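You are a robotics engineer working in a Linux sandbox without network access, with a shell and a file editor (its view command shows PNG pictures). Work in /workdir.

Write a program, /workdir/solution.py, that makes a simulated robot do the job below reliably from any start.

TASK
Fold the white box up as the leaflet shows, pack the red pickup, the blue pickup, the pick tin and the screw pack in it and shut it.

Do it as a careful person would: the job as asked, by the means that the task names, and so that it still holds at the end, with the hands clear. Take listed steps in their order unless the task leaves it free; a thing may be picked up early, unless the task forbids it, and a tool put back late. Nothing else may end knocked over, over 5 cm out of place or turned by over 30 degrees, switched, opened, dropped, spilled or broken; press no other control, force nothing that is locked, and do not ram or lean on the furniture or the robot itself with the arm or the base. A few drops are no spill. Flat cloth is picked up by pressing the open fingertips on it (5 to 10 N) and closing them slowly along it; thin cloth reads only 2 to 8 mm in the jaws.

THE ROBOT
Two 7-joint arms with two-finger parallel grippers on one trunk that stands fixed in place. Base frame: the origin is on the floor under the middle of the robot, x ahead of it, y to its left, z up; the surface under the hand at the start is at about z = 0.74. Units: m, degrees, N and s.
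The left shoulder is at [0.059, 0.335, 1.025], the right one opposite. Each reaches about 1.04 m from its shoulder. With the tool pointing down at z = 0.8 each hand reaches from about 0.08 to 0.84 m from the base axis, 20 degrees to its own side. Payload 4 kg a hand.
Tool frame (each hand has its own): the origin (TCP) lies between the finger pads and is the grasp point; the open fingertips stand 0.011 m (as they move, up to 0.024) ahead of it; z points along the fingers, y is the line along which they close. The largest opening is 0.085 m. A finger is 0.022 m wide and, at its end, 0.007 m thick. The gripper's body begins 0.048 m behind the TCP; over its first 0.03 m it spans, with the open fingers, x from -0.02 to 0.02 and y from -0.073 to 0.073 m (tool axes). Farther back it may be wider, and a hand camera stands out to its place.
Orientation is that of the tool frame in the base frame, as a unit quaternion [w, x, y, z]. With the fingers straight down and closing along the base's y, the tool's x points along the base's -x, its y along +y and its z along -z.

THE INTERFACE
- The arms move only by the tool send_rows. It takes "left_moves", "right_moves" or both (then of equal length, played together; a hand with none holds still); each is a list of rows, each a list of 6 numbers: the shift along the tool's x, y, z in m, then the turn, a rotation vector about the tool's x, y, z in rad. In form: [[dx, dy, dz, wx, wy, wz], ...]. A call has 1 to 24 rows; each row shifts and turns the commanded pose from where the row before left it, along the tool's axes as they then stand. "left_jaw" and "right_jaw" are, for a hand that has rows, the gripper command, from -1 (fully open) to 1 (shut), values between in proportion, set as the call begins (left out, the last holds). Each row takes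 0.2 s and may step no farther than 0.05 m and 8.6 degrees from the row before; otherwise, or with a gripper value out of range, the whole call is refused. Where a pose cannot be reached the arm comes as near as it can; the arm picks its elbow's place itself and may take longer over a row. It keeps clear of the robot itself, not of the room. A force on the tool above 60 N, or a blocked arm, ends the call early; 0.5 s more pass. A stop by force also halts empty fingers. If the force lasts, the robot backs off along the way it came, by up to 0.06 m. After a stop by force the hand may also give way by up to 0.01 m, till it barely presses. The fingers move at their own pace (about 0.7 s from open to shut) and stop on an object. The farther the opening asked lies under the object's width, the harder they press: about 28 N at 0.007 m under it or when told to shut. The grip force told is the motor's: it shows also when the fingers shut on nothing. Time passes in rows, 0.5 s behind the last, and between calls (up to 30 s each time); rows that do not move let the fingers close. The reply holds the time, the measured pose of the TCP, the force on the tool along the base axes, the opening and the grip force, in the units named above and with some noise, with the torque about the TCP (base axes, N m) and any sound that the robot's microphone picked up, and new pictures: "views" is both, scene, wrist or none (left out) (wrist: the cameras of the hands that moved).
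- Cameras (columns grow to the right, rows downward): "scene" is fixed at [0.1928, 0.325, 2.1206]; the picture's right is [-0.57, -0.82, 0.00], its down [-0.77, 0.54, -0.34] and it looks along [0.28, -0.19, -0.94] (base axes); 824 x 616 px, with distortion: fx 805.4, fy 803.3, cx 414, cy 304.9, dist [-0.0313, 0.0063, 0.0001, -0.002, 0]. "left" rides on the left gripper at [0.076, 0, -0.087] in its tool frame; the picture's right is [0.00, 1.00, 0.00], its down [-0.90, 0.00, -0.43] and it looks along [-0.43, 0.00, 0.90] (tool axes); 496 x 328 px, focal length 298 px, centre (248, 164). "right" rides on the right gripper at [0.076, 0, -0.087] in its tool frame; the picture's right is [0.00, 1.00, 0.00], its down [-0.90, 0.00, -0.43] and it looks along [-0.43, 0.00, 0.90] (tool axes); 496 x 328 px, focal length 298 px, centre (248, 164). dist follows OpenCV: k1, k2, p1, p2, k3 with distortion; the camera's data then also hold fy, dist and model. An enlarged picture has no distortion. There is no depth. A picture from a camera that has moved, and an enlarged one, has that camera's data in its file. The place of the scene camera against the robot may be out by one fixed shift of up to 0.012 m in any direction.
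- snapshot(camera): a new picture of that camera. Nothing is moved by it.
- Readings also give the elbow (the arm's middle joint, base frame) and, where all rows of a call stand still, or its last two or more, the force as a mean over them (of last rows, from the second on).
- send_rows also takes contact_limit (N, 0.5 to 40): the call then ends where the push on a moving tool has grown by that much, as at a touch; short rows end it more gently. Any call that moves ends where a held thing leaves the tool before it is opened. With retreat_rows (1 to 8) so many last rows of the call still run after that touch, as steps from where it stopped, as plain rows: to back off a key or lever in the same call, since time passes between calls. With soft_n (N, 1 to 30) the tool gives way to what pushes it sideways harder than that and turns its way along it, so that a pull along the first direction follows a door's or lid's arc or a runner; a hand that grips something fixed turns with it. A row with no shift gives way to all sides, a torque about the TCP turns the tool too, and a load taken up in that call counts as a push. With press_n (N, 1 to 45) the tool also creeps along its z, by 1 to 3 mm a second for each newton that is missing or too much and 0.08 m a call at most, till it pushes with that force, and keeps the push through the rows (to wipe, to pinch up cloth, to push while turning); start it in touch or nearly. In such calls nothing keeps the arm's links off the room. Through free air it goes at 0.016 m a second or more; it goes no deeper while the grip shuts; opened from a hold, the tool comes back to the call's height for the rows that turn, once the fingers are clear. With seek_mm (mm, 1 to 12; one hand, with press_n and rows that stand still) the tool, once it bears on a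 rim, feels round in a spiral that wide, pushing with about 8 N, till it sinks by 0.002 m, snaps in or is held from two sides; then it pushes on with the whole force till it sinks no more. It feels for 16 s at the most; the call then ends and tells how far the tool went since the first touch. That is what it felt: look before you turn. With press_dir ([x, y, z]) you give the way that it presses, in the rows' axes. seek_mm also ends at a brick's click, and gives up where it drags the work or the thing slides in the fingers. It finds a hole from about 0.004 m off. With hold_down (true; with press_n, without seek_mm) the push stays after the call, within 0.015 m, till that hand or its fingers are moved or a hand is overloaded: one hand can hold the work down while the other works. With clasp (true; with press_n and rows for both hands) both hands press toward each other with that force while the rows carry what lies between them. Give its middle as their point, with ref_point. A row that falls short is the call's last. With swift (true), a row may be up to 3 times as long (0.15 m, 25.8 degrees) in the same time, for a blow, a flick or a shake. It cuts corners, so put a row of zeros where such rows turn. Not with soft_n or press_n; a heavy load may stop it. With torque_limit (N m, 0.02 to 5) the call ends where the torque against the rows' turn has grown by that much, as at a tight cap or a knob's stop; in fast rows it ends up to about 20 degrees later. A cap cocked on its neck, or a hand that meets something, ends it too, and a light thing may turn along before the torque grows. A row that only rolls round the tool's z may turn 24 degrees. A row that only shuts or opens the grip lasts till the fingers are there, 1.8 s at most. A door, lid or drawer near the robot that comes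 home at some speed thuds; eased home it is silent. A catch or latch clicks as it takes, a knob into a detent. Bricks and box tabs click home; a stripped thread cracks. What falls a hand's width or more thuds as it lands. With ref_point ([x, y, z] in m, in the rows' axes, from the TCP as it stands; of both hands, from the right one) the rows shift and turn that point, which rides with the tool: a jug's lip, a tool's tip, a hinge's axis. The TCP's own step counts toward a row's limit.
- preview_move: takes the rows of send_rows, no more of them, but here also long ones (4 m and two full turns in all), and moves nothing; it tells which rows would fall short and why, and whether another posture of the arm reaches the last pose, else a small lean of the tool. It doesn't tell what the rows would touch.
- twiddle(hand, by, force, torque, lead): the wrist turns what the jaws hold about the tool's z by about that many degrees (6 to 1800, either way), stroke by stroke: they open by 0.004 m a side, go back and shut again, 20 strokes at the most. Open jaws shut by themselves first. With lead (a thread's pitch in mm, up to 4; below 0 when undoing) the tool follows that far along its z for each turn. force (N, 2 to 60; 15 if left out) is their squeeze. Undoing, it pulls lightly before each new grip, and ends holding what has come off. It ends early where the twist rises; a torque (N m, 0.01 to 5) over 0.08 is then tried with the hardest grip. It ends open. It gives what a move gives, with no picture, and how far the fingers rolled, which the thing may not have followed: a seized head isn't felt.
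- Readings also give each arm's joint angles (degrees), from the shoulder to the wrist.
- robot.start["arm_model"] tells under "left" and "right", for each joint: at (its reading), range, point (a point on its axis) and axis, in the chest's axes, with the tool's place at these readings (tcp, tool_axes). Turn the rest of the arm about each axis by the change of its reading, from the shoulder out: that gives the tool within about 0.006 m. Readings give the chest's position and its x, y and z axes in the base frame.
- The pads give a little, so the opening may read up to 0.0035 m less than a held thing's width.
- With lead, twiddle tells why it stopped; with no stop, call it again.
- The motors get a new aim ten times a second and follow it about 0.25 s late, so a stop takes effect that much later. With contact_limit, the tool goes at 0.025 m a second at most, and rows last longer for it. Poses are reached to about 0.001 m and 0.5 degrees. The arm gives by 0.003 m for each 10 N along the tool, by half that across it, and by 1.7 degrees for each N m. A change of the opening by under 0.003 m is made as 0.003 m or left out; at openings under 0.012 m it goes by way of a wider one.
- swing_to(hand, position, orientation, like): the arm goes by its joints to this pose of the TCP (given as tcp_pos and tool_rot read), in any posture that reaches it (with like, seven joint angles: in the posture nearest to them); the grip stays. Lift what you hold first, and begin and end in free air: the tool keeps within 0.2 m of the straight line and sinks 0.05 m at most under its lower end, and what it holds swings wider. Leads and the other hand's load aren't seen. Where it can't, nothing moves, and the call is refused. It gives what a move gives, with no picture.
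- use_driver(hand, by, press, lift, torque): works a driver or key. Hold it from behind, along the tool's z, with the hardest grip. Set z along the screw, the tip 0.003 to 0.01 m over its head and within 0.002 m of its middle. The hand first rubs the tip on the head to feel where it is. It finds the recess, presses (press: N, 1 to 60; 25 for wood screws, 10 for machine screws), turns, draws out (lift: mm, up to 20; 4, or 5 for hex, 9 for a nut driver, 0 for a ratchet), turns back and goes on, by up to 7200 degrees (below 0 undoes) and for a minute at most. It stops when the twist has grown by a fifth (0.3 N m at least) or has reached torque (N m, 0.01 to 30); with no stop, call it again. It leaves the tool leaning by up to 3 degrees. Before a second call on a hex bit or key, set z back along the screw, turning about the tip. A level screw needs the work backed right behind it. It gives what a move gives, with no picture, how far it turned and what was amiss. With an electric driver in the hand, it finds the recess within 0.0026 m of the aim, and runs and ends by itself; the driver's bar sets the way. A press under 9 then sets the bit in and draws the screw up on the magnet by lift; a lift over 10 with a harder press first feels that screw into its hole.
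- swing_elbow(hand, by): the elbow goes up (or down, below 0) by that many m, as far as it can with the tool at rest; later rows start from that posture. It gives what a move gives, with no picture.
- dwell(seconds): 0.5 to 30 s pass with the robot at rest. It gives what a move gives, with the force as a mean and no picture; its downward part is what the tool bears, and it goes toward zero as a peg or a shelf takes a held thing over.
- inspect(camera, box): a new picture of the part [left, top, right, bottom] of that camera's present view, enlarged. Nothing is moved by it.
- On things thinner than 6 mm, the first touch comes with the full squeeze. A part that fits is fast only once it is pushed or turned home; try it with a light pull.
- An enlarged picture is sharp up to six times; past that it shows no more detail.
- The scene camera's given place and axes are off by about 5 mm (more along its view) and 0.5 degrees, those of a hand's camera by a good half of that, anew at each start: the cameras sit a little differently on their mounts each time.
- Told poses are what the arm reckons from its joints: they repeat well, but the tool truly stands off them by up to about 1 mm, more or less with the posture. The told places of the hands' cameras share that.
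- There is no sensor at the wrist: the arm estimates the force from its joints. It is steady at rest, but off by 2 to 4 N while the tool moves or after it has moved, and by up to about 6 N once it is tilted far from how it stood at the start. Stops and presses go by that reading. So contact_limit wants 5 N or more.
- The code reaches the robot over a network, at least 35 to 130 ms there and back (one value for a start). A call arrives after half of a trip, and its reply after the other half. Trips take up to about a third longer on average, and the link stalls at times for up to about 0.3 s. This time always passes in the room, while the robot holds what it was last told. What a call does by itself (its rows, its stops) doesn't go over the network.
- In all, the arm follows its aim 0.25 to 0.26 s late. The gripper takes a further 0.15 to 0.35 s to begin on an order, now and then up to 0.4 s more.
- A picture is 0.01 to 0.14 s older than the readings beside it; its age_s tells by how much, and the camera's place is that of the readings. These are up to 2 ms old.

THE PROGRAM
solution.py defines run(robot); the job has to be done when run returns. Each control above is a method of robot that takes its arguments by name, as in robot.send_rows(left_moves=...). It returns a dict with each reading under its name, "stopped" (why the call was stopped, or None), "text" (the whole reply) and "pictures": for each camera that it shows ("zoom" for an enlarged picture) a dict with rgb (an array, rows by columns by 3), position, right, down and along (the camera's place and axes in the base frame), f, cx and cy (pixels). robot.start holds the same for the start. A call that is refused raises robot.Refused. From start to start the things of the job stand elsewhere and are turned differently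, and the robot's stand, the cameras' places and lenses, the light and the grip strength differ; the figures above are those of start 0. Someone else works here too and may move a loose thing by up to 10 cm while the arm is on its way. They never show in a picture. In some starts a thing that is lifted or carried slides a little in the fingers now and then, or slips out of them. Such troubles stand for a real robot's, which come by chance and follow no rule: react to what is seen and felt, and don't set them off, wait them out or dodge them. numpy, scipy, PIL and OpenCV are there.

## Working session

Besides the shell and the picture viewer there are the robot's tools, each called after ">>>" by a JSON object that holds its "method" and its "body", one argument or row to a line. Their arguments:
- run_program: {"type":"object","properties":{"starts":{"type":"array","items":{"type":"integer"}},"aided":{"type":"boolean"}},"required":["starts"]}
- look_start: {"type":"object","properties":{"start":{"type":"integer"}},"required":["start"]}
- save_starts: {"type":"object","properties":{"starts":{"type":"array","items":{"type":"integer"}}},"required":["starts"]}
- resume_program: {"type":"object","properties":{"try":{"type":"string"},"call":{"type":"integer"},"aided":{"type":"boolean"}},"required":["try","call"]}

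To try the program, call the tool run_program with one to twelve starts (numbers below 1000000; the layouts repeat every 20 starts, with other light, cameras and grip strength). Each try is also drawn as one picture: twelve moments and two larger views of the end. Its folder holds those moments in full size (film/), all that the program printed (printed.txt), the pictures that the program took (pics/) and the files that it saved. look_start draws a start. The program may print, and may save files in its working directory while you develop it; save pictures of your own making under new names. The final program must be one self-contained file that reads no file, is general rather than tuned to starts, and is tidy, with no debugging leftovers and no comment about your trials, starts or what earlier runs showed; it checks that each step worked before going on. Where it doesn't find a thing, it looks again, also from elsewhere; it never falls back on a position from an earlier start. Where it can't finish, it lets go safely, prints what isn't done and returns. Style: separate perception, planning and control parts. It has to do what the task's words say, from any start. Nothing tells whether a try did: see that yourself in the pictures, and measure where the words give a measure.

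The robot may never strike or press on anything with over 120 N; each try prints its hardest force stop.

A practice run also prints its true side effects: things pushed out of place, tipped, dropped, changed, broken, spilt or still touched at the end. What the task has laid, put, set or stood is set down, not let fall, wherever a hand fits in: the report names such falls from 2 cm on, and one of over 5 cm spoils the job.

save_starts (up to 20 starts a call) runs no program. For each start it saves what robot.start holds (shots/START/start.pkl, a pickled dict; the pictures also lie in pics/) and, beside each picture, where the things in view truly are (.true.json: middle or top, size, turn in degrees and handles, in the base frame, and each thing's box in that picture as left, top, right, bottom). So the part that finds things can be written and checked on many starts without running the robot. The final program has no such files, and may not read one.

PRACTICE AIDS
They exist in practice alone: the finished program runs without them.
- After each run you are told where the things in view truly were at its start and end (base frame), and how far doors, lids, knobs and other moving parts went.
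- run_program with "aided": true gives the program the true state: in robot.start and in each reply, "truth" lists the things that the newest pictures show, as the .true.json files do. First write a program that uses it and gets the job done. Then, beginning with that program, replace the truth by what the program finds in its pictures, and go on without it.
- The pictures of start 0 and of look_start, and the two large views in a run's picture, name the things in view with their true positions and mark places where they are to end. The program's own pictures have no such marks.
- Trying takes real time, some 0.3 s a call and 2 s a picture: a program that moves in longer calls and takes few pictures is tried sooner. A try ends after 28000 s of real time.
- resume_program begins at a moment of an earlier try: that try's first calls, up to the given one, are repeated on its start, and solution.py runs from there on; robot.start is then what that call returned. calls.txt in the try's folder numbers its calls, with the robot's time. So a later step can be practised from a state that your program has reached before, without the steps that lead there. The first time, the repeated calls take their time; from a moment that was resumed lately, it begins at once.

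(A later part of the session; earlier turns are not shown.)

```bash
cd /workdir; cat src/p1_perception.py
```

```text
# --------------------------------------------------------------------------------------------
# Perception
# --------------------------------------------------------------------------------------------

def tool_pose(reading, hand):
    w, x, y, z = reading[f'{hand}_tool_rot']
    point = np.array(reading[f'{hand}_tcp_pos']) * 1000 - (0, 0, BENCH_HEIGHT)
    return pose(Rotation.from_quat([x, y, z, w]).as_matrix(), point)


class Camera:
    """What is learnt about a hand's camera: its error of mounting and the colour of the bench in it."""

    def __init__(self, rgb):
        self.mount = np.zeros(6)
        tones = self.tones(rgb).reshape(-1, 3)
        warm = tones[(tones[:, 0] - tones[:, 1] > 0.35) & (tones[:, 2] > 3.8)]
        self.wood = np.median(warm if len(warm) > 500 else tones, axis=0)

    @staticmethod
    def tones(rgb):
        """Redness, blueness and brightness, all logarithmic."""
        red, green, blue = cv2.split(np.log(cv2.GaussianBlur(rgb.astype(np.float32), (0, 0), 0.8) + 4))
        return np.dstack([red - green, blue - green, green])


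class View:
    """A hand camera's picture, with the places of both grippers when it was taken."""

    def __init__(self, camera, picture, reading):
        self.camera = camera
        self.picture = picture
        self.told = pose(np.c_[picture['right'], picture['down'], picture['along']],
                         np.array(picture['position']) * 1000 - (0, 0, BENCH_HEIGHT))
        self.grippers = [(tool_pose(reading, hand), reading[f'{hand}_width'] * 1000) for hand in HANDS]
        self.white = self._whiteness()
        self.masks = self._colour_masks()
        self.clear = self._clear_of_grippers()

    def eye(self):
        mount = self.camera.mount
        return self.told @ pose(cv2.Rodrigues(np.radians(mount[3:]))[0], mount[:3])

    def project(self, points):
        """Column and row of bench points; pixel centres lie at whole numbers."""
        local = apply(inv(self.eye()), points)
        depth = np.maximum(local[..., 2], 1.0)
        x, y = local[..., 0] / depth, local[..., 1] / depth
        picture = self.picture
        k1, k2, p1, p2, k3 = picture.get('dist', np.zeros(5))
        r2 = np.minimum(x * x + y * y, 2.0)
        gain = 1 + r2 * (k1 + r2 * (k2 + r2 * k3))
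        x, y = x * gain + 2 * p1 * x * y + p2 * (r2 + 2 * x * x), y * gain + 2 * p2 * x * y + p1 * (r2 + 2 * y * y)
        return np.stack([picture['cx'] + picture['f'] * x, picture['cy'] + picture.get('fy', picture['f']) * y], -1) - 0.5

    @staticmethod
    def sample(image, pixels):
        pixels = np.clip(pixels, -1e4, 1e4).astype(np.float32)
        return cv2.remap(image, pixels[..., 0], pixels[..., 1], cv2.INTER_LINEAR)

    def _whiteness(self):
        """About 1 on lit card, and 0 on wood and brown cut edges, whether lit or in shadow."""
        red, _, blue = cv2.split(cv2.GaussianBlur(self.picture['rgb'].astype(np.float32), (0, 0), 0.6))
        white = blue - red * np.exp(self.camera.wood[1] - self.camera.wood[0])
        return (white / max(np.percentile(white, 95), 40)).astype(np.float32)

    def _colour_masks(self):
        red, blue, light = cv2.split((Camera.tones(self.picture['rgb']) - self.camera.wood).astype(np.float32))
        masks = {
            'wood': (np.abs(red + 0.3 * blue) < 0.11) & (blue > -0.42) & (blue < 0.13 + 0.2 * np.clip(light + 0.3, -0.3, 0.2)) & (light > -1.2),
            'card': (np.abs(red + 0.19) < 0.16) & (blue > 0.2) & (blue < 0.56) & (light > -0.75),
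            'red': (red + 0.62 * blue > 0.38) & (blue > -0.3) & (red > 0.1),
            'blue': (blue - 0.5 * red > 0.73) & (blue > 0.5),
            'green': (red + 0.4 * blue < -0.23) & (blue < 0.42),
            'gold': (blue < -0.15) & (np.abs(red) < 0.4) & (light > -1.0),
            'black': (light < -0.35) & (blue > 0.0) & (np.abs(red + 0.15) < 0.3),
        }
        return {name: mask.astype(np.float32) for name, mask in masks.items()}

    def _clear_of_grippers(self):
        clear = np.ones(self.white.shape, np.float32)
        to_eye = inv(self.eye())
        for frame, opening in self.grippers:
            for block in gripper_blocks(opening):
                ticks = [np.linspace(low - 2, high + 2, 4) for low, high in block]
                points = apply(frame, np.stack(np.meshgrid(*ticks), -1).reshape(-1, 3))
                points = points[apply(to_eye, points)[:, 2] > 25]
                if len(points) > 2:
                    cv2.fillConvexPoly(clear, cv2.convexHull(np.round(self.project(points)).astype(np.int32)), 0)
        clear[[0, -1]] = clear[:, [0, -1]] = 0
        return clear


class Grid:
    """A top view of a part of the bench; rows run along y and columns along x."""

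    def __init__(self, low, high, cell):
        self.low, self.cell = np.array(low, float), cell
        self.points = np.stack(np.meshgrid(np.arange(low[0], high[0], cell), np.arange(low[1], high[1], cell)), -1)
        self.shape = self.points.shape[:2]

    def cells(self, points):
        return (np.asarray(points, float)[..., :2] - self.low) / self.cell

    def at(self, image, points):
        cells = np.round(self.cells(points)).astype(int)
        return image[np.clip(cells[..., 1], 0, self.shape[0] - 1), np.clip(cells[..., 0], 0, self.shape[1] - 1)]

    def drawn(self, polygons, margin=0):
        image = np.zeros(self.shape, np.uint8)
        for polygon in polygons:
            cv2.fillPoly(image, [np.round(self.cells(polygon) * 16).astype(np.int32)], 1, shift=4)
        return self.distance(image > 0) <= margin

    def distance(self, mask):
        """How far each cell is from the mask."""
        return cv2.distanceTransform((~mask).astype(np.uint8), cv2.DIST_L2, cv2.DIST_MASK_PRECISE) * self.cell

    def seen(self, view, colour, z=0.0):
        """Where the view shows that colour at height z, and where it shows the bench at all."""
        pixels = view.project(raised(self.points, z))
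        clear = view.sample(view.clear, pixels) > 0.99
        return (view.sample(view.masks[colour], pixels) > 0.5) & clear, clear


BENCH = Grid((60, -620), (1060, 860), 4)


def blank_polygons(frame):
    return [apply(frame, raised(panel.outline)) for panel in PANELS.values()]


def find_blank(views):
    """The rough pose of the flat blank anywhere on the bench, or None."""
    card, seen = np.sum([BENCH.seen(view, 'card', 3) for view in views], axis=0)
    evidence = ((2 * card - seen) / np.maximum(seen, 1)).astype(np.float32)
    stamp = Grid((-280, -280), (281, 281), BENCH.cell)
    border = stamp.shape[0] // 2
    evidence = np.pad(evidence, border)
    best_score, best = 0.9, None
    for yaw in range(-180, 180, 3):
        centred = pose(rz(yaw)) @ shift(y=-64)
        polygons = blank_polygons(centred)
        inside = stamp.drawn(polygons)
        around = stamp.drawn(polygons, 20) & ~inside
        template = (inside / inside.sum() - around / around.sum()).astype(np.float32)
        _, score, _, (column, row) = cv2.minMaxLoc(cv2.matchTemplate(evidence, template, cv2.TM_CCORR))
        if score > best_score:
            best_score, best = score, shift(*BENCH.points[row, column]) @ centred
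    return best


def find_item(view, name, near=None, radius=160):
    """The pose of a thing that stands on the bench or the box's floor, or None."""
    kind = ITEMS[name]
    grid = Grid((120, -560), (1000, 500), 2.5) if near is None else Grid(near[:2] - radius, near[:2] + radius, 1)
    return find_tin(view, kind, grid) if kind.length == kind.width else find_block(view, kind, grid)


def find_tin(view, kind, grid):
    """The tin is known by its black label within a golden rim."""
    def mean(mask, inner, outer):
        ticks = np.arange(-int(outer / grid.cell), int(outer / grid.cell) + 1) * grid.cell
        radius = np.hypot(*np.meshgrid(ticks, ticks))
        ring = ((radius >= inner) & (radius <= outer)).astype(np.float32)
        return cv2.filter2D(mask.astype(np.float32), -1, ring / ring.sum(), borderType=cv2.BORDER_CONSTANT)

    black, clear = grid.seen(view, 'black', kind.height)
    gold, _ = grid.seen(view, kind.colour, kind.height)
    score = mean(black, 9, LABEL_RADIUS) - mean(black, LABEL_RADIUS + 1, kind.width / 2 - 2)
    score[(mean(gold, LABEL_RADIUS + 1, kind.width / 2 - 1) < 0.3) | (mean(clear, 0, LABEL_RADIUS + 4) < 0.98)] = 0
    if score.max() < 0.3:
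        return None
    peak = norm(grid.points - grid.points.reshape(-1, 2)[score.argmax()], axis=2) < 6
    return level_pose(*np.average(grid.points[peak], 0, np.maximum(score[peak] - 0.8 * score.max(), 0)), 0)


def find_block(view, kind, grid):
    """A block of one colour stands where its outlines at the heights of its top and its foot overlap."""
    tops, clear = grid.seen(view, kind.colour, kind.height)
    feet, _ = grid.seen(view, kind.colour, 2)
    hidden = grid.distance(~clear) < 2 * grid.cell
    best_error, best = 16, None
    for outline in blobs(tops, grid):
        top = cv2.fillConvexPoly(np.zeros(grid.shape, np.uint8), outline, 1) > 0
        for foot_outline in blobs(feet, grid):
            both = top & (cv2.fillConvexPoly(np.zeros(grid.shape, np.uint8), foot_outline, 1) > 0)
            if both.sum() * grid.cell ** 2 < 0.5 * kind.length * kind.width or (both & hidden).any():
                continue
            centre, sides, yaw = cv2.minAreaRect(grid.points[both].astype(np.float32))
            error = abs(max(sides) + grid.cell - kind.length) + abs(min(sides) + grid.cell - kind.width)
            if error < best_error:
                best_error, best = error, level_pose(*centre, yaw + 90 * (sides[1] > sides[0]))
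    return best


def shows_in_box(view, name, box):
    """Whether the view shows a good part of a thing's colour inside the open box, however it lies."""
    kind = ITEMS[name]
    points = apply(box, raised(Grid((-78, -58), (78, 66), 2).points, 15))
    mask = np.maximum(view.masks['gold'], view.masks['wood']) if kind.colour == 'gold' else view.masks[kind.colour]
    return view.sample(mask * view.clear, view.project(points)).sum() * 2 ** 2 > 0.2 * kind.length * kind.width


def blobs(mask, grid):
    """Convex outlines, in cells, of the mask's patches that are about as large as a thing to pack."""
    size = int(5 / grid.cell) | 1
    mask = cv2.morphologyEx(mask.astype(np.uint8), cv2.MORPH_CLOSE, np.ones((size, size), np.uint8))
    hulls = [cv2.convexHull(c) for c in cv2.findContours(mask, cv2.RETR_EXTERNAL, cv2.CHAIN_APPROX_SIMPLE)[0]]
    return [hull for hull in hulls if 1000 < cv2.contourArea(hull) * grid.cell ** 2 < 8000]


def opened(mask, size):
    """The mask without its parts that are narrower than so many cells."""
    return cv2.morphologyEx(mask.astype(np.uint8), cv2.MORPH_OPEN, np.ones((size, size), np.uint8)) > 0


class Bench:
    """The bench top as seen from several sides: its extent and what stands on it besides the job's things."""

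    def __init__(self, views, blank, items):
        votes, seen = np.sum([BENCH.seen(view, 'wood') for view in views], axis=0)
        x, y = BENCH.points[..., 0], BENCH.points[..., 1]
        surely_wood = opened(votes > 0.55 * seen, 2)
        self.front = x[:, surely_wood.sum(0) * BENCH.cell > 150].min()
        self.wall = y[surely_wood.sum(1) * BENCH.cell > 100].max()
        shapes = [apply(frame, raised(item_outline(name))) for name, frame in items.items()]
        own = BENCH.drawn(blank_polygons(blank), 10) | BENCH.drawn(shapes, 18)
        blocked = opened((~(surely_wood | own) & (x > self.front + 10)) | (y > self.wall), 2)
        tall = opened(blocked, 22)
        self.room = BENCH.distance(blocked)
        self.headroom = BENCH.distance(tall)


def dotted(line, spacing=6.0):
    """Points along a chain of straight edges, clear of the corners, and the edges' directions there."""
    points, along = [], []
    for start, end in zip(np.array(line[:-1], float), np.array(line[1:], float)):
        count = int(norm(end - start) / spacing)
        points += [start + (end - start) * (k + 0.5) / count for k in range(count)]
        along += [unit(end - start)] * count
    return raised(np.reshape(points, (-1, 2)), HALF_CARD), raised(np.reshape(along, (-1, 2)))


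def cut_edges(name):
    """Points on a panel's cut edges, with the direction that leads off the card."""
    panel = PANELS[name]
    points, along = (np.concatenate(part) for part in zip(*map(dotted, panel.cuts or [[]])))
    outward = np.cross(along, (0, 0, 1))
    if name != 'base':
        outline = np.float32(panel.outline)
        inward = [cv2.pointPolygonTest(outline, tuple(p[:2]), False) > 0 for p in points + 1.5 * outward]
        outward[np.array(inward, bool)] *= -1
    return points, outward


BLANK_GRID = Grid((-145, -190), (145, 320), 1)
PANEL_MAPS = {name: BLANK_GRID.drawn([panel.outline], 1) for name, panel in PANELS.items()}
CUT_EDGES = {name: cut_edges(name) for name in PANELS}
CREASES = {name: dotted([panel.outline[0], panel.outline[-1]])[0] for name, panel in PANELS.items() if name != 'base'}


class Outline:
    """The points of the box's edges that a view should show, and the way off the card at each."""

    def __init__(self, view, places):
        self.view, self.places = view, places
        self.eye = view.eye()[:3, 3]
        cuts = [self._cut_edge(name) for name in PANELS]
        folds = [self._fold(name) for name in CREASES]
        panels, points, along, outward = (np.concatenate(part) for part in zip(*cuts, *folds))
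        is_fold = np.arange(len(points)) >= sum(len(cut[0]) for cut in cuts)
        pixels = view.project(points)
        tangents = view.project(points + along) - pixels
        normals = tangents[:, ::-1] * (1, -1) / np.maximum(norm(tangents, axis=1, keepdims=True), 1e-6)
        normals *= np.sign(np.sum((view.project(points + outward) - pixels) * normals, axis=1, keepdims=True))
        shown = (view.sample(view.clear, pixels[None])[0] > 0.99) & (norm(tangents, axis=1) > 0.25)
        shown &= ~self._meets_card(points, 0, 0.985) & ~(is_fold & self._meets_card(points + 3 * outward, 0, np.inf))
        self.panels, self.points, self.pixels, self.normals = (a[shown] for a in (panels, points, pixels, normals))

    def _cut_edge(self, name):
        """The cut edges of the face that is turned to the camera."""
        place = self.places[name]
        points, outward = CUT_EDGES[name]
        rays = apply(inv(place), self.eye) - points
        facing = rays[:, 2] / norm(rays, axis=1)
        points = points + np.outer(np.sign(facing), (0, 0, HALF_CARD))
        points, outward = apply(place, points[abs(facing) > 0.06]), outward[abs(facing) > 0.06] @ place[:3, :3].T
        return np.full(len(points), name, object), points, np.cross(outward, place[:3, 2]), outward

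    def _fold(self, name):
        """A crease, where both of its panels lie to one side of it in the picture."""
        panel, place = PANELS[name], self.places[name]
        flat_way = np.cross((0, 0, 1), panel.axis)
        child, parent = place[:3, :3] @ flat_way, -self.places[panel.parent][:3, :3] @ flat_way
        points, axis = apply(place, CREASES[name]), place[:3, :3] @ panel.axis
        across = unit(np.cross(axis, self.eye - points[0]))
        outward = -across * np.sign(across @ (child + parent))
        count = len(points) if max(outward @ child, outward @ parent) < 0.03 else 0
        return (np.full(count, name, object), points[:count] + HALF_CARD * outward,
                np.tile(axis, (count, 1)), np.tile(outward, (count, 1)))

    def _meets_card(self, points, nearest, farthest):
        """Whether the rays from the camera to these points meet a panel between two shares of the way."""
        met = np.zeros(len(points), bool)
        for name, place in self.places.items():
            to_blank = inv(place)
            eye, ends = apply(to_blank, self.eye), apply(to_blank, points)
            share = (eye[2] - HALF_CARD) / (eye[2] - ends[:, 2] + 1e-9)
            hits = np.clip(eye + share[:, None] * (ends - eye), -1e4, 1e4)
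            met |= (share > nearest) & (share < farthest) & BLANK_GRID.at(PANEL_MAPS[name], hits)
        return met

    def search(self, reach):
        """The distance in pixels to the best drop in whiteness near each point, and that drop."""
        if not len(self.points):
            return np.zeros(0), np.zeros(0)
        offsets = np.arange(-reach - 1.5, reach + 1.6, 0.5)
        across = self.pixels[:, None] + offsets[:, None] * self.normals[:, None]
        tangents = self.normals[:, None, ::-1] * (1, -1)
        profile = np.mean([self.view.sample(self.view.white, across + k * tangents) for k in (-1.5, 0, 1.5)], axis=0)
        drops, offsets = profile[:, :-4] - profile[:, 4:], offsets[2:-2]
        best = 1 + np.argmax(np.minimum(drops, 0.3 + 0.2 * drops)[:, 1:-1] * (1 - 0.3 * abs(offsets[1:-1]) / reach), axis=1)
        before, peak, after = (drops[np.arange(len(best)), best + k] for k in (-1, 0, 1))
        fraction = np.clip((before - after) / np.minimum(2 * (before - 2 * peak + after), -1e-6), -1, 1)
        return offsets[best] + 0.5 * fraction, peak

    def support(self):
        """For each point, from 0 to 1, how well the picture shows an edge there."""
        return np.clip(self.search(1.0)[1] / 0.22, 0, 1)

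    def slopes(self, velocities):
        """How fast the edges move across themselves in the picture, for each field of velocities."""
        return np.sum((self.view.project(self.points + 0.01 * velocities) - self.pixels) * self.normals, axis=-1).T / 0.01

    def spin(self, point, axis):
        """The points' velocities for one degree about an axis."""
        return np.radians(np.cross(axis, self.points - point))


def refine(carton, views, spreads, cameras=(), reaches=(9, 5, 3, 2, 2)):
    """Fit the box's pose, the hinges in `spreads` and these cameras' mounts to the edges in the views."""
    def values():
        return np.concatenate([carton.frame[:2, 3], [yaw_of(carton.frame)], [carton.angles[name] for name in spreads],
                               *[camera.mount for camera in cameras]])

    def fields(outline):
        slide = [np.broadcast_to(axis, outline.points.shape) for axis in np.eye(3)[:2]]
        slide.append(outline.spin(carton.frame[:3, 3], (0, 0, 1)))
        for name in spreads:
            place, panel = outline.places[name], PANELS[name]
            moved = np.array([name in lineage(other) for other in outline.panels])
            slide.append(outline.spin(apply(place, panel.pivot), place[:3, :3] @ panel.axis) * moved[:, None])
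        for camera in cameras:
            axes = -outline.view.eye()[:3, :3].T * (camera is outline.view.camera)
            slide += [np.broadcast_to(axis, outline.points.shape) for axis in axes]
            slide += [outline.spin(outline.eye, axis) for axis in axes]
        return np.array(slide)

    expected = values()
    expected[len(expected) - 6 * len(cameras):] = 0
    stiffness = 1 / np.array([20, 20, 10, *spreads.values(), *[3, 3, 3, 0.3, 0.3, 0.3] * len(cameras)]) ** 2
    for reach in reaches:
        outlines = [outline for outline in (Outline(view, carton.places()) for view in views) if len(outline.points)]
        if not outlines:
            return
        slopes = np.concatenate([outline.slopes(fields(outline)) for outline in outlines])
        offsets, drops = np.concatenate([outline.search(reach) for outline in outlines], axis=1)
        step = np.zeros(len(expected))
        for scale in (reach, reach / 2, reach / 4, reach / 4):
            weights = 0.3 * np.clip(drops / 0.15 - 0.5, 0, 1) / (1 + ((offsets - slopes @ step) / max(scale, 0.8)) ** 2) ** 2
            step = np.linalg.solve(slopes.T * weights @ slopes + np.diag(stiffness),
                                   slopes.T * weights @ offsets + stiffness * (expected - values()))
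        fitted = values() + step
        carton.frame = level_pose(*fitted[:3])
        carton.angles.update(zip(spreads, fitted[3:]))
        for camera, mount in zip(cameras, fitted[3 + len(spreads):].reshape(-1, 6)):
            camera.mount = mount


def agreement(views, places):
    """The count of edge points that the views bear out, less those that they belie, and the share borne out."""
    support = np.concatenate([Outline(view, places).support() for view in views])
    return np.sum(support - 0.45), np.sum(support) / max(len(support), 40)


def relocate(carton, view):
    """Search the bench around the box's last pose for the pose that suits the view best."""
    white = cv2.GaussianBlur(np.minimum(view.white, 0.6) * view.clear, (0, 0), 2.5)
    outline = Outline(view, carton.places())
    inside, outside = (apply(inv(carton.frame), outline.points[::3]), 5 * outline.normals[::3])
    ticks = np.arange(-126, 127, 6.0)
    moves = raised(np.stack(np.meshgrid(ticks, ticks), -1).reshape(-1, 1, 2))
    best_score, best = -np.inf, carton.frame
    for yaw in range(-42, 43, 3) if len(inside) else ():
        frame = carton.frame @ pose(rz(yaw))
        pixels = view.project(apply(frame, inside) + moves)
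        scores = (view.sample(white, pixels - outside) - view.sample(white, pixels + outside)).sum(1)
        if scores.max() > best_score:
            best_score, best = scores.max(), shift(*moves[scores.argmax(), 0]) @ frame
    carton.frame = best


def fit_carton(carton, views, hinges=()):
    """Update the box's pose and angles from the views; `hinges` may be anywhere. False if they do not show it."""
    def settle():
        spreads = {name: 2 for name, angle in carton.angles.items() if angle > 10}
        refine(carton, views, {**spreads, **dict.fromkeys(hinges, 6)})
        for name in hinges:
            trials = [carton.angles[name], *range(0, 130, 3)]
            scores = [agreement(views, carton.places(**{name: angle}))[0] for angle in trials]
            if max(scores) > scores[0] + 4:
                carton.angles[name] = float(trials[np.argmax(scores)])
        if hinges:
            refine(carton, views, {**spreads, **dict.fromkeys(hinges, 6)}, reaches=(4, 2, 2))
        return agreement(views, carton.places()), carton.frame, carton.angles

    frame, angles = carton.frame, dict(carton.angles)
    fits = [settle()]
    if fits[0][0][1] < 0.7:
        carton.frame, carton.angles = frame, dict(angles)
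        relocate(carton, views[0])
        fits.append(settle())
    (_, share), carton.frame, carton.angles = max(fits, key=lambda fit: fit[0][0])
    if share < 0.5:
        carton.frame, carton.angles = frame, angles
    return share >= 0.5


def calibrate_cameras(carton, views):
    """Find the hand cameras' mounting errors from views of the flat blank from several sides."""
    refine(carton, views, {}, reaches=(12, 8))
    refine(carton, views, {}, list({id(view.camera): view.camera for view in views}.values()), (8, 5, 3, 2, 2))
```

```bash
cd /workdir; cat ps; for s in 22 24 27 29; do echo == $s; ./ps 068.$s 'held thing|SAY' 260 | cut -c1-260; done; ls runs | tail -5; ls runs/068_start22
```

```text
#!/bin/bash
# short log
/workdir/pr ${1:-last} "${2:-.}" 400 | sed -E 's/ s[0-9]+ J[-0-9,]+//g; s/ E0\.[0-9]+//g; s/experiment:[0-9]+ //; s/\.[0-9]([] ])/\1/g; s/  +/ /g' | cut -c1-${3:-150}
== 22
152 pinch_front:1612 r [-40 -72 21] e[0 0 0] F[1 1 3] w22 STOP row 3 (right hand): the held thing left the tool; the commanded pose top=80 in=87
268 carry:1755 r [427 8 70] e[-0 -0 1] F[1 1 2] w33 STOP row 9 (right hand): the held thing left the tool; the commanded pose 
SAY Trying again to pack the things: row 1 steps farther than a row can; nothing moved. [('pack', 1780), ('achieve', 1422), ('<lambda>', 1780), ('pack_item', 1788), ('stow', 1793), ('carry', 1755), ('travel', 1234), ('play', 1955), ('_play', 1293), ('call', 19
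== 24
298 carry:1755 r [463 -66 70] e[-1 0 1] F[0 0 1] w42 STOP row 5 (right hand): the held thing left the tool; the commanded pose 
SAY Trying again to pack the things: row 1 steps farther than a row can; nothing moved. [('pack', 1780), ('achieve', 1422), ('<lambda>', 1780), ('pack_item', 1788), ('stow', 1793), ('carry', 1755), ('travel', 1234), ('play', 1955), ('_play', 1293), ('call', 19
== 27
174 pinch_front:1612 r [-40 -66 24] e[0 0 0] F[2 -2 -0] w29 STOP row 4 (right hand): the held thing left the tool; the commanded pose fs=89 top=90 in=60
SAY Trying again to raise the back wall and fold the wings and the tuck flap: the left hand has no hold on the lid. [('fold_lid', 1653), ('achieve', 1422), ('<lambda>', 1653), ('fold_lid_part', 1660)]
311 carry:1755 r [547 -62 70] e[1 0 1] F[2 -4 -1] w32 STOP row 4 (right hand): the held thing left the tool; the commanded pose 
SAY Trying again to pack the things: row 1 steps farther than a row can; nothing moved. [('pack', 1780), ('achieve', 1422), ('<lambda>', 1780), ('pack_item', 1788), ('stow', 1793), ('carry', 1755), ('travel', 1234), ('play', 1955), ('_play', 1293), ('call', 19
== 29
323 carry:1755 r [491 15 71] e[-1 0 2] F[1 -1 -2] w43 STOP row 6 (right hand): the held thing left the tool; the commanded pose 
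SAY Trying again to pack the things: row 1 steps farther than a row can; nothing moved. [('pack', 1780), ('achieve', 1422), ('<lambda>', 1780), ('pack_item', 1788), ('stow', 1793), ('carry', 1755), ('travel', 1234), ('play', 1955), ('_play', 1293), ('call', 19
068_start27
068_start28
068_start29
068_start30
068_start31
calls.pkl
calls.txt
film
film.png
fits.txt
log.txt
pics
printed.txt
solution.py
start.pkl
state1.pkl
state2.pkl
state3.pkl
state4.pkl
state5.pkl
state6.pkl
state7.pkl
state8.pkl
views.pkl
```

```bash
cd /workdir; ./ps 068.22 | sed -n '/STEP 7/,$p' | head -42; sed -n 262,272p runs/068_start22/calls.txt | cut -c1-400; cat runs/068_start22/printed.txt | cut -c1-600 | head -20
```

```text
STEP 7 pack the things call 253 t=554 real=628
255 pack:1777 l [-20 100 297] e[0 0 0] F[1 -1 0] w85 
256 pack:1777 r [-29 -229 180] e[0 1 0] F[1 1 2] w25 
 FIT 258_pack moved [0 -0 0] bk=38 err [0 0 0] true nfe=90 ffe=90 fr=90 top=79 in=100 fl=60 nw=57 fw=56
260 pack:1778 l [-20 220 259] e[-0 0 -0] F[-0 -0 1] w85 
261 sight:1715 r [414 -113 79] e[0 1 -0] F[1 1 2] w85 
264 lift:1737 r [415 -113 35] e[-0 1 0] F[0 -1 3] w60 
265 lift:1738 r [415 -114 4] e[-0 0 0] F[2 -0 2] w60 
266 lift:1739 r [415 -114 5] e[-0 0 1] F[2 -1 3] w38 g18 
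267 lift:1740 r [416 -113 37] e[1 1 1] F[2 1 2] w38 g18 
268 carry:1755 r [427 8 70] e[-0 -0 1] F[1 1 2] w33 STOP row 9 (right hand): the held thing left the tool; the commanded pose 
SAY Trying again to pack the things: row 1 steps farther than a row can; nothing moved. [('pack', 1780), ('achieve', 1422), ('<lambda>', 1780), ('pack
269 carry:1755 r [415 -115 73] e[-0 -1 1] F[1 0 3] w33 
270 carry:1762 r [415 -114 159] e[0 0 2] F[0 -1 0] w33 
271 let_go:1881 l [450 336 260] e[0 -0 0] F[-0 -1 1] w85 
272 let_go:1881 r [415 -114 158] e[-0 0 1] F[0 -0 1] w53 
273 let_go:1883 r [414 -113 209] e[-1 1 2] F[1 0 1] w53 
274 let_go:1884 r [414 -113 208] e[-1 1 1] F[0 0 2] w53 
277 take_stock:1889 l [-20 40 297] e[0 -0 0] F[2 -1 0] w85 
278 take_stock:1889 r [-30 -230 181] e[-0 -0 2] F[1 -0 2] w53 
 FIT 280_take_stock moved [0 0 -0] bk=38 err [0 0 0] true nfe=90 ffe=90 fr=90 top=79 in=100 fl=60 nw=57 fw=56
282 pack:1777 l [-21 99 297] e[-1 -0 0] F[0 -2 1] w85 
283 pack:1777 r [-29 -229 182] e[0 0 2] F[1 1 2] w53 
 FIT 285_pack moved [-0 0 -0] bk=39 err [-0 0 0] true nfe=90 ffe=90 fr=90 top=79 in=100 fl=60 nw=57 fw=56
287 pack:1778 l [-20 219 259] e[0 -0 -0] F[0 -1 1] w85 
288 sight:1715 r [415 -115 81] e[1 -1 1] F[2 2 3] w85 
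291 search:1468 r [403 -109 169] e[0 0 2] F[1 1 1] w85 
294 sight:1715 r [425 -20 80] e[0 -0 1] F[1 2 2] w85 
297 lift:1737 r [423 -22 35] e[0 -0 1] F[2 2 1] w60 
298 lift:1738 r [423 -23 5] e[0 -1 1] F[2 0 3] w60 
299 lift:1739 r [423 -23 5] e[0 -1 1] F[2 0 3] w38 g18 
300 lift:1740 r [424 -23 37] e[0 -1 1] F[1 1 -1] w38 g18 
301 carry:1755 r [440 147 72] e[-0 -0 0] F[-0 -1 2] w38 g19 
302 carry:1758 r [440 146 32] e[0 -1 0] F[2 0 1] w38 g19 
303 carry:1759 r [441 146 8] e[1 -1 1] F[2 0 2] w38 g19 
304 carry:1760 r [441 145 7] e[1 -2 -0] F[2 0 3] w44 
305 carry:1762 r [440 147 93] e[-0 -0 1] F[2 0 3] w44 
306 look_into_box:1809 r [0 -31 167] e[1 -0 1] F[2 1 2] w85 
 FIT 308_look_into_box moved [-0 -2 0] err [-0 -1 0] true ns=90 fs=89 nfe=90 ffe=90 nbe=86 fbe=84 fr=90 top=79 in=100 fl=60
 PLACED red pickup 3 [-3 0 -0]
309 sight:1715 r [518 -116 82] e[0 -1 3] F[2 -0 3] w85 
312 lift:1737 r [518 -119 37] e[1 -0 3] F[2 0 3] w60 
262 567.8 s dwell
263 567.9 s snapshot
264 570.1 s send_rows
265 571.8 s send_rows
266 573.4 s send_rows
267 574.7 s send_rows
268 576.9 s send_rows
269 579.5 s send_rows
270 581.1 s send_rows
271 582.0 s send_rows
272 583.4 s send_rows
Trying again to pack the things: row 1 steps farther than a row can; nothing moved.
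DONE
```

```bash
cd /workdir; ./ps 068.31 | sed -n '/roll_inner_wall/,$p' | head -48 | cut -c1-150; for s in 20 21 22 23 24 25 26 27 28 29 30; do echo "== $s"; ./ps 068.$s 'press_tabs_home' | cut -c1-120 | sed -E 's/press_tabs_home:[0-9]+ //' | grep -B1 click; done
```

```text
208 roll_inner_wall:1604 l [-0 47 9] e[-1 -2 6] F[-5 -2 12] w0 
209 roll_inner_wall:1604 l [-0 47 9] e[-1 -2 17] F[-10 0 29] w0 
210 roll_inner_wall:1604 l [-0 47 9] e[-0 -2 17] F[-11 1 31] w0 
211 roll_inner_wall:1605 r [-39 -181 63] e[0 -0 0] F[1 1 2] w46 
212 roll_inner_wall:1606 r [-39 -104 77] e[1 -1 -0] F[-0 0 2] w46 nfe=82 ffe=82 fr=70 top=38
214 roll_inner_wall:1607 r [-39 -68 28] e[0 1 2] F[2 3 6] w47 ns=87 fs=87 nfe=90 ffe=90 fr=88 top=72 in=60
215 pinch_front:1612 r [-39 -63 24] e[0 0 2] F[1 -0 5] w36 top=77
216 pinch_front:1612 r [-39 -68 23] e[0 1 3] F[0 1 6] w27 fr=90 top=82 in=71
217 pinch_front:1612 r [-39 -72 22] e[0 2 3] F[-1 3 6] w24 g7 in=79
218 pinch_front:1612 r [-39 -73 22] e[0 2 2] F[2 3 4] w20 g8 top=76 in=92
219 pinch_front:1612 r [-39 -75 22] e[1 0 1] F[2 3 2] w13 top=69 in=109
220 pinch_front:1612 r [-39 -74 22] e[1 0 0] F[-2 2 5] w10 g43 in=112
221 pinch_front:1612 r [-39 -75 22] e[1 -1 1] F[-2 1 2] w9 g42 top=66
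222 press_tabs_home:1618 r [-39 -74 22] e[1 -1 19] F[-10 -6 30] w9 g42 
223 press_tabs_home:1622 l [0 49 35] e[1 -1 -1] F[-0 -1 -2] w0 
224 press_tabs_home:1623 l [66 -72 62] e[0 0 0] F[0 -1 -1] w0 | ARMS190 
225 press_tabs_home:1626 l [66 -72 51] e[1 0 9] F[-4 1 9] w0 | ARMS192 
226 press_tabs_home:1626 l [66 -72 51] e[1 -0 13] F[-6 2 15] w0 | ARMS192 top=69
227 press_tabs_home:1626 l [67 -72 50] e[1 -0 17] F[-8 4 20] w0 | ARMS194 in=110
228 press_tabs_home:1626 l [67 -72 50] e[2 -0 21] F[-9 4 25] w0 | ARMS194 top=72
229 press_tabs_home:1626 l [67 -72 50] e[2 -0 24] F[-10 5 29] w0 | ARMS195 in=106
230 press_tabs_home:1626 l [68 -73 49] e[2 -1 28] F[-12 6 34] w0 | ARMS197 top=79 in=101
231 press_tabs_home:1626 l [68 -73 49] e[0 0 0] F[-14 7 39] w0 | ARMS197 heard: click, click top=82 in=99
SAY Trying again to raise the front wall and lock the inner wall: the left hand cannot follow its path. [('fold_front', 1575), ('press_tabs_home', 162
232 let_go:1883 l [658 58 61] e[0 0 0] F[-0 -2 -2] w0 | ARMS214 
233 let_go:1881 r [554 33 20] e[3 -0 17] F[-1 -0 -0] w29 | ARMS212 
234 let_go:1883 r [551 33 54] e[-0 -0 1] F[-1 1 -0] w29 | ARMS210 
235 let_go:1884 r [551 32 199] e[-1 -1 1] F[1 1 2] w29 
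236 take_stock:1889 r [-29 -231 179] e[0 -1 -0] F[1 2 1] w29 
237 take_stock:1889 l [67 -47 229] e[1 -0 -0] F[1 -2 -1] w0 
240 take_stock:1889 l [-20 40 296] e[-0 0 -0] F[2 0 0] w85 
 FIT 242_take_stock moved [-4 -3 -2] fr=72 top=30 in=5 err [-8 -0 -1] true ns=89 fs=89 nfe=90 ffe=90 fr=90 top=81 in=98
245 roll_inner_wall:1604 l [0 49 17] e[1 -0 -0] F[-0 -1 -2] w0 
246 roll_inner_wall:1604 l [0 49 9] e[0 -0 6] F[-2 -0 9] w0 
247 roll_inner_wall:1604 l [0 49 8] e[1 -0 22] F[-12 4 37] w0 
248 roll_inner_wall:1604 l [0 49 9] e[1 -0 17] F[-8 2 29] w0 
249 roll_inner_wall:1605 r [-40 -182 63] e[-1 -1 0] F[1 3 1] w46 
250 roll_inner_wall:1606 r [-40 -104 78] e[-1 -0 1] F[1 2 1] w46 
252 roll_inner_wall:1607 r [-41 -69 27] e[-1 -1 1] F[2 3 0] w46 
253 pinch_front:1612 r [-39 -64 23] e[0 -1 0] F[-1 -0 1] w36 
254 pinch_front:1612 r [-40 -70 21] e[-0 -0 1] F[1 2 1] w28 
255 pinch_front:1612 r [-40 -74 19] e[-0 0 0] F[1 1 1] w22 
256 pinch_front:1612 r [-39 -75 21] e[0 -1 1] F[1 2 2] w18 
257 pinch_front:1612 r [-39 -74 22] e[0 1 1] F[0 2 -0] w14 
258 pinch_front:1612 r [-39 -73 22] e[0 2 1] F[1 5 -1] w10 g43 top=78 in=102
259 pinch_front:1612 r [-40 -73 22] e[-0 1 0] F[0 3 0] w10 g44 
260 press_tabs_home:1618 r [-40 -73 21] e[-0 1 18] F[-8 -4 28] w10 g43 
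261 press_tabs_home:1622 l [0 50 36] e[0 0 -0] F[0 -1 -2] w0 
== 20
194 r [-39 -73 21] e[0 1 18] F[-5 -7 25] w9 g19 heard: click, click top=80 in=100
== 21
171 r [-39 -73 22] e[0 1 18] F[-3 -10 29] w10 g24 heard: click, click top=80 in=100
== 22
159 l [66 -72 61] e[0 -1 -1] F[-2 -2 0] w0 | ARMS192 
160 l [67 -71 51] e[1 -0 10] F[-8 1 17] w0 | ARMS193 heard: click, click top=80 in=100
== 23
175 l [66 -72 52] e[1 1 15] F[-7 4 25] w0 | ARMS193 top=72 in=108
176 l [67 -71 52] e[1 1 18] F[-10 5 30] w0 | ARMS194 heard: click, click top=81 in=100
== 24
157 r [-40 -73 21] e[-1 1 18] F[-4 -8 40] w9 g34 top=74 in=106
158 l [0 50 39] e[0 0 -1] F[0 2 -7] w0 heard: click, click top=80 in=101
== 25
206 l [66 -72 61] e[1 -1 -1] F[-0 -1 -0] w0 | ARMS184 
207 l [67 -72 52] e[1 -0 10] F[-4 1 17] w0 | ARMS184 heard: click, click top=80 in=100
== 26
170 r [-38 -74 21] e[1 -1 18] F[-6 -12 31] w10 g25 heard: click, click top=80 in=100
== 27
181 l [3 50 53] e[1 -0 -1] F[1 -0 -1] w0 top=79 in=101
182 l [65 -73 61] e[-0 -0 -0] F[0 2 1] w0 | ARMS184 heard: click, click
== 28
207 l [66 -72 52] e[0 -0 18] F[-9 6 31] w0 | ARMS186 top=74 in=107
208 l [66 -72 51] e[1 -0 21] F[-11 7 36] w0 | ARMS187 heard: click, click ns=89 top=80 in=100
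== 29
183 l [66 -72 53] e[1 -1 11] F[-4 2 18] w0 | ARMS189 
184 l [66 -72 51] e[1 -1 14] F[-5 3 23] w0 | ARMS190 heard: click, click top=80 in=100
== 30
176 r [-38 -75 19] e[1 -1 16] F[-6 -11 32] w9 g21 heard: click, click top=80 in=101
```

```bash
cd /workdir; ./ps 068.27 | sed -n '/STEP 6/,/STEP 7/p' | head -50 | cut -c1-170
```

```text
STEP 6 raise the back wall and fold the wings and the tuck flap call 220 t=520 real=540
221 pinch_lid:1685 r [-86 -12 35] e[1 0 1] F[-1 -3 -1] w3 g23 
224 pinch_lid:1687 l [-108 246 86] e[-1 -0 -0] F[0 0 1] w50 
225 pinch_lid:1688 l [-107 228 39] e[-0 -0 -0] F[0 1 1] w50 
226 pinch_lid:1690 l [-103 105 154] e[-0 -0 0] F[-1 1 1] w50 | r [-85 -7 30] e[2 -0 7] F[1 -3 8] w3 g23 
227 pinch_lid:1692 l [-104 105 153] e[-1 -1 -0] F[-1 1 1] w0 
SAY Trying again to raise the back wall and fold the wings and the tuck flap: the left hand has no hold on the lid. [('fold_lid', 1653), ('achieve', 1
228 let_go:1883 l [368 232 202] e[-1 -0 -0] F[-1 1 -1] w0 
229 let_go:1884 l [369 232 201] e[-0 -1 -0] F[-1 1 -1] w0 
230 let_go:1881 r [396 110 30] e[2 -0 7] F[0 -1 -3] w23 
231 let_go:1883 r [394 76 61] e[0 -1 1] F[0 -2 -2] w23 
232 let_go:1884 r [395 76 199] e[1 -1 -0] F[0 -2 -1] w23 
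233 take_stock:1889 r [-28 -229 179] e[1 0 -1] F[1 -1 -0] w23 
234 take_stock:1889 l [-112 115 230] e[-0 -0 0] F[-1 0 -0] w0 
236 take_stock:1889 l [-20 39 297] e[-0 -0 -0] F[-0 2 1] w85 
 FIT 238_take_stock moved [0 0 0] bk=0 nw=0 fw=1 fl=1 err [-0 -1 -0] true ns=90 nfe=90 ffe=90 nbe=86 fbe=84 fr=90 top=79 in=100
239 grip_tray:1635 r [-85 -58 82] e[1 -0 -1] F[0 -2 -1] w30 
240 grip_tray:1636 r [-85 -6 23] e[1 0 0] F[0 -2 -1] w30 
241 grip_tray:1637 r [-85 -5 23] e[1 0 0] F[0 -2 -1] w3 g23 
242 pinch_lid:1685 r [-85 -11 35] e[1 -1 0] F[1 -4 -3] w3 g22 
245 pinch_lid:1687 l [-107 245 86] e[-0 -1 -0] F[-1 0 0] w50 
246 pinch_lid:1688 l [-106 228 39] e[0 -0 -0] F[-1 2 2] w50 
247 pinch_lid:1690 l [-103 105 154] e[-0 -0 1] F[-1 3 0] w50 | r [-85 -5 23] e[1 0 1] F[-0 -3 0] w3 g23 bk=64 lid=11
248 pinch_lid:1692 l [-103 107 154] e[-0 1 1] F[-0 3 2] w3 g23 bk=76 lid=5
249 fold_lid_part:1662 l [-103 76 157] e[-0 0 1] F[-0 4 -1] w3 g23 nbe=89 bk=87
251 fold_lid_part:1670 l [-76 66 158] e[-0 1 1] F[-3 2 -1] w3 g22 lid=2 nw=103
253 fold_lid_part:1672 l [-93 133 148] e[0 1 1] F[1 2 0] w3 g23 bk=62 nw=56
254 fold_lid_part:1673 l [-93 133 148] e[-0 1 1] F[1 1 0] w30 bk=53
255 fold_lid_part:1674 l [-99 154 204] e[-0 1 1] F[0 0 -1] w30 nbe=86 bk=38
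256 fold_lid_part:1676 l [-99 153 230] e[-0 0 1] F[0 1 -0] w30 
259 fold_lid_part:1676 l [-20 119 297] e[0 -0 0] F[-1 1 -1] w85 
 FIT 261_fold_lid_part moved [0 0 0] bk=37 nw=54 err [-0 -0 0] true ns=90 fs=89 nfe=90 ffe=90 nbe=86 fbe=84 fr=90 top=79 in=100 bk=38
264 pinch_lid:1687 l [109 228 123] e[0 0 -0] F[0 2 -1] w50 
265 pinch_lid:1688 l [106 210 76] e[0 -1 -0] F[-1 2 1] w50 
266 pinch_lid:1690 l [104 106 154] e[1 -0 1] F[-1 1 -1] w50 | r [-85 -7 23] e[1 -1 1] F[-0 -3 -3] w3 g23 bk=68
267 pinch_lid:1692 l [104 106 154] e[1 0 0] F[-0 2 -0] w3 g23 
268 fold_lid_part:1670 l [77 66 159] e[1 1 1] F[2 3 -0] w3 g23 nbe=89 fw=103
270 fold_lid_part:1672 l [94 133 147] e[0 0 1] F[-0 0 2] w3 g22 bk=62 fw=56
271 fold_lid_part:1673 l [94 133 147] e[0 0 1] F[-1 -0 1] w30 bk=53
272 fold_lid_part:1674 l [99 154 204] e[0 1 1] F[-1 0 -1] w30 nbe=86 bk=38
273 fold_lid_part:1676 l [99 154 231] e[-0 1 1] F[-1 1 -1] w30 
276 fold_lid_part:1676 l [-21 119 297] e[-0 -0 0] F[1 1 0] w85 
 FIT 278_fold_lid_part moved [-0 -0 0] bk=37 fw=54 err [-0 -0 0] true ns=90 fs=89 nfe=90 ffe=90 nbe=86 fbe=84 fr=90 top=79 in=100 bk=38
281 pinch_lid:1687 l [44 274 147] e[-0 -0 0] F[-1 1 0] w50 
282 pinch_lid:1688 l [45 257 99] e[0 -0 -0] F[-1 2 1] w50 bk=35
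283 pinch_lid:1690 l [45 116 205] e[1 0 1] F[-1 2 -0] w50 | r [-85 -7 23] e[1 -1 1] F[-1 -1 -2] w3 g23 bk=70
284 pinch_lid:1692 l [45 115 204] e[0 -0 0] F[-1 2 -1] w3 g24 lid=5
285 fold_lid_part:1670 l [44 198 144] e[-0 -0 1] F[-1 -3 -1] w3 g23 | ARMS176 bk=43 fl=107
287 fold_lid_part:1672 l [45 208 152] e[0 0 1] F[0 -0 -1] w3 g23 lid=2 fl=60
288 fold_lid_part:1673 l [45 208 151] e[0 0 0] F[-0 -0 -0] w30 bk=39
```

```bash
cd /workdir; python3 tools/sides.py 068 | head -40; cat tools/ed.py; cat mk
```

```text
068_start20 n 18N 0>0>-0 | n 19N 0>22>78 | f 25N 8>41>80 | FR -14N top=55 in=16 > fr=43 top=24
068_start21 n 19N 0>24>79 | f 21N 8>38>80 | FR -15N top=52 in=19 > fr=44 top=24
068_start22 n 16N 0>23>78 | f 22N 9>40>79 | FR -11N top=51 in=19 > fr=43 top=24
068_start23 n 22N 0>3>78 | f 19N 8>40>79 | FR -16N top=26 in=51 > fr=47 top=26
068_start24 n 21N 0>24>78 | f 20N 7>38>79 | FR -14N top=53 in=16 > fr=45 top=22
068_start25 n 21N 0>24>78 | f 24N 9>41>79 | FR -16N top=56 in=14 > fr=44 top=22
068_start26 n 17N 0>25>79 | f 22N 6>38>79 | FR -16N top=55 in=18 > fr=42 top=28
068_start27 n 17N 0>0>1 | n 20N 0>24>77 | f 22N 9>42>79 | FR -12N top=54 in=16 > fr=44 top=23
068_start28 n 18N 0>23>76 | f 27N 11>42>79 | FR -15N top=54 in=18 > fr=44 top=27
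068_start29 n 18N 0>0>-1 | n 19N 0>21>78 | f 25N 8>39>80 | FR -15N top=54 in=16 > fr=46 top=20
068_start30 n 19N 0>23>79 | f 20N 8>38>79 | FR -16N top=56 in=16 > fr=44 top=25
068_start31 n 19N 0>0>-1 | n 24N 0>22>78 | f 23N 9>43>78 | FR -12N top=56 in=16 > fr=41 top=30
import os
os.chdir('/workdir')
M,V,P,C,J,A=[f'src/{x}.py' for x in('p0_models','p1_perception','p2_planning','p3_control','p4_job','aid')]
def sub(p,a,b,n=1):
    s=open(p).read(); assert s.count(a)>=1,(p,a); assert n is None or s.count(a)==n,(p,a,s.count(a)); open(p,'w').write(s.replace(a,b))
def cut(p,a,b,new):
    s=open(p).read(); i=s.index(a); j=s.index(b,i); open(p,'w').write(s[:i]+new+s[j:])
#!/usr/bin/env python3
"""mk [truth] [last=N] [from=RUN:STEP] [at=RUN:CALL exp=FILE] [final]"""
import sys,glob,pickle,zlib,base64,py_compile,os
os.chdir('/workdir'); a=dict((x.split('=')+[1])[:2] for x in sys.argv[1:])
s=''.join(open(f).read() for f in sorted(glob.glob('src/p*.py')))
def rundir(r):
    r,_,k=r.partition('.'); return sorted(glob.glob(f'runs/{r}_start{k or "*"}'))[0]
if 'final' not in a:
    first,res,n0=0,'None',0
    if 'from' in a or 'at' in a:
        r,first=a.get('from',a.get('at')).split(':'); d=rundir(r)
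        if 'at' in a:
            n0=int(first); first,dyn=pickle.load(open(f'{d}/calls.pkl','rb'))[n0]; _,st=pickle.load(open(f'{d}/state{first}.pkl','rb')); st=st[:2]+pickle.loads(dyn)
        else: n0,st=pickle.load(open(f'{d}/state{first}.pkl','rb'))
        print('resume',os.path.basename(d),'call',n0)
        res=f"__import__('pickle').loads(__import__('zlib').decompress(__import__('base64').b64decode({base64.b64encode(zlib.compress(pickle.dumps(st)))!r})))"
    s+=f"\nTRUTH={'truth' in a}; FIRST={first}; LAST={a.get('last',99)}; N0={n0}; EXPERIMENT=None\nRESUME={res}\n"+open('src/aid.py').read()
    if 'exp' in a: s+='\n'+open(a['exp']).read()+'\nEXPERIMENT=experiment\n'
open('solution.py','w').write(s); py_compile.compile('solution.py',doraise=True)
```

```bash
cd /workdir; for s in 31 21 23; do ./ps 068.$s 'fold_side' | sed -n '3,11p' | sed -E 's/fold_side:[0-9]+ //' | cut -c1-130; echo; done; ./ps 068.21 'fold_side' | sed -n '20,27p' | sed -E 's/fold_side:[0-9]+ //' | cut -c1-130
```

```text
105 r [-151 0 0] e[1 0 0] F[-1 1 4] w0 STOP row 5 (right hand): changed by as much as was asked; the commanded p
106 l [37 21 9] e[-0 -0 8] F[-4 1 11] w0 
107 l [38 21 9] e[0 -0 24] F[-13 4 36] w0 
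108 l [38 21 9] e[0 -0 23] F[-13 4 36] w0 
109 r [-142 0 1] e[-14 1 0] F[-19 -2 4] w0 | l [40 21 9] e[10 -0 23] F[5 -0 30] w0 
110 r [-118 0 21] e[0 0 1] F[0 2 1] w0 
111 r [-148 -0 2] e[0 -0 -0] F[2 2 -1] w0 | l [43 23 9] e[6 1 23] F[-6 3 34] w0 
112 r [-126 -0 22] e[-0 -0 -0] F[-1 1 1] w0 
113 r [-67 0 22] e[0 0 0] F[0 1 -0] w0 

77 r [-152 -1 -0] e[-0 -1 0] F[2 -1 1] w0 STOP row 7 (right hand): changed by as much as was asked; the commanded p
78 l [37 21 9] e[-0 -0 8] F[-6 0 15] w0 
79 l [37 21 9] e[-0 -0 18] F[-10 2 37] w0 
80 l [37 21 9] e[-0 -0 18] F[-10 2 37] w0 
81 r [-144 -0 0] e[-17 -1 1] F[-19 -6 3] w0 | l [37 21 9] e[8 -0 18] F[4 -1 34] w0 
82 r [-139 -0 19] e[-19 -0 -0] F[-20 -6 4] w0 ns=24
83 r [-151 -1 1] e[-1 -1 -0] F[2 -2 -1] w0 | l [38 21 9] e[1 -0 18] F[-7 2 36] w0 ns=8
84 r [-136 -0 22] e[-10 -1 -0] F[-10 -2 -1] w0 ns=33
85 r [-71 0 26] e[-3 0 4] F[-2 -3 6] w0 ns=135

77 r [-151 -0 0] e[0 -1 0] F[-1 -1 2] w0 STOP row 7 (right hand): changed by as much as was asked; the commanded p
78 l [37 21 9] e[-0 -0 8] F[-5 2 15] w0 
79 l [37 21 9] e[-0 -0 19] F[-10 5 35] w0 
80 l [37 21 9] e[-0 -0 19] F[-10 5 37] w0 
81 r [-145 -0 0] e[-18 -0 0] F[-22 -5 4] w0 | l [38 22 9] e[9 -0 19] F[4 1 31] w0 
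82 r [-121 -1 20] e[0 -1 0] F[-0 0 -1] w0 ns=3
83 r [-151 -1 1] e[0 -1 -1] F[-1 -1 1] w0 | l [40 21 9] e[2 -0 19] F[-6 3 34] w0 
84 r [-137 -1 21] e[-11 -1 -2] F[-14 -4 -0] w0 ns=27
85 r [-70 0 26] e[-2 1 5] F[-4 0 6] w0 ns=135

102 l [152 0 -0] e[-0 0 0] F[-2 -0 1] w0 STOP row 7 (left hand): changed by as much as was asked; the commanded po
103 r [-37 -22 9] e[0 -0 8] F[-2 -3 12] w0 
104 r [-37 -21 9] e[0 0 23] F[-7 -12 36] w0 
105 r [-37 -21 9] e[0 1 22] F[-7 -12 36] w0 
106 l [145 1 7] e[17 2 7] F[21 1 -1] w0 | r [-37 -20 9] e[-8 2 22] F[-14 -11 39] w0 fs=8
107 l [135 1 30] e[15 2 10] F[17 1 8] w0 fs=38
108 l [151 -0 1] e[-0 -1 -0] F[-2 -1 -2] w0 | r [-37 -20 9] e[0 2 23] F[-5 -10 36] w0 fs=16
109 l [129 -0 25] e[4 -0 2] F[6 0 -0] w0 fs=50
```

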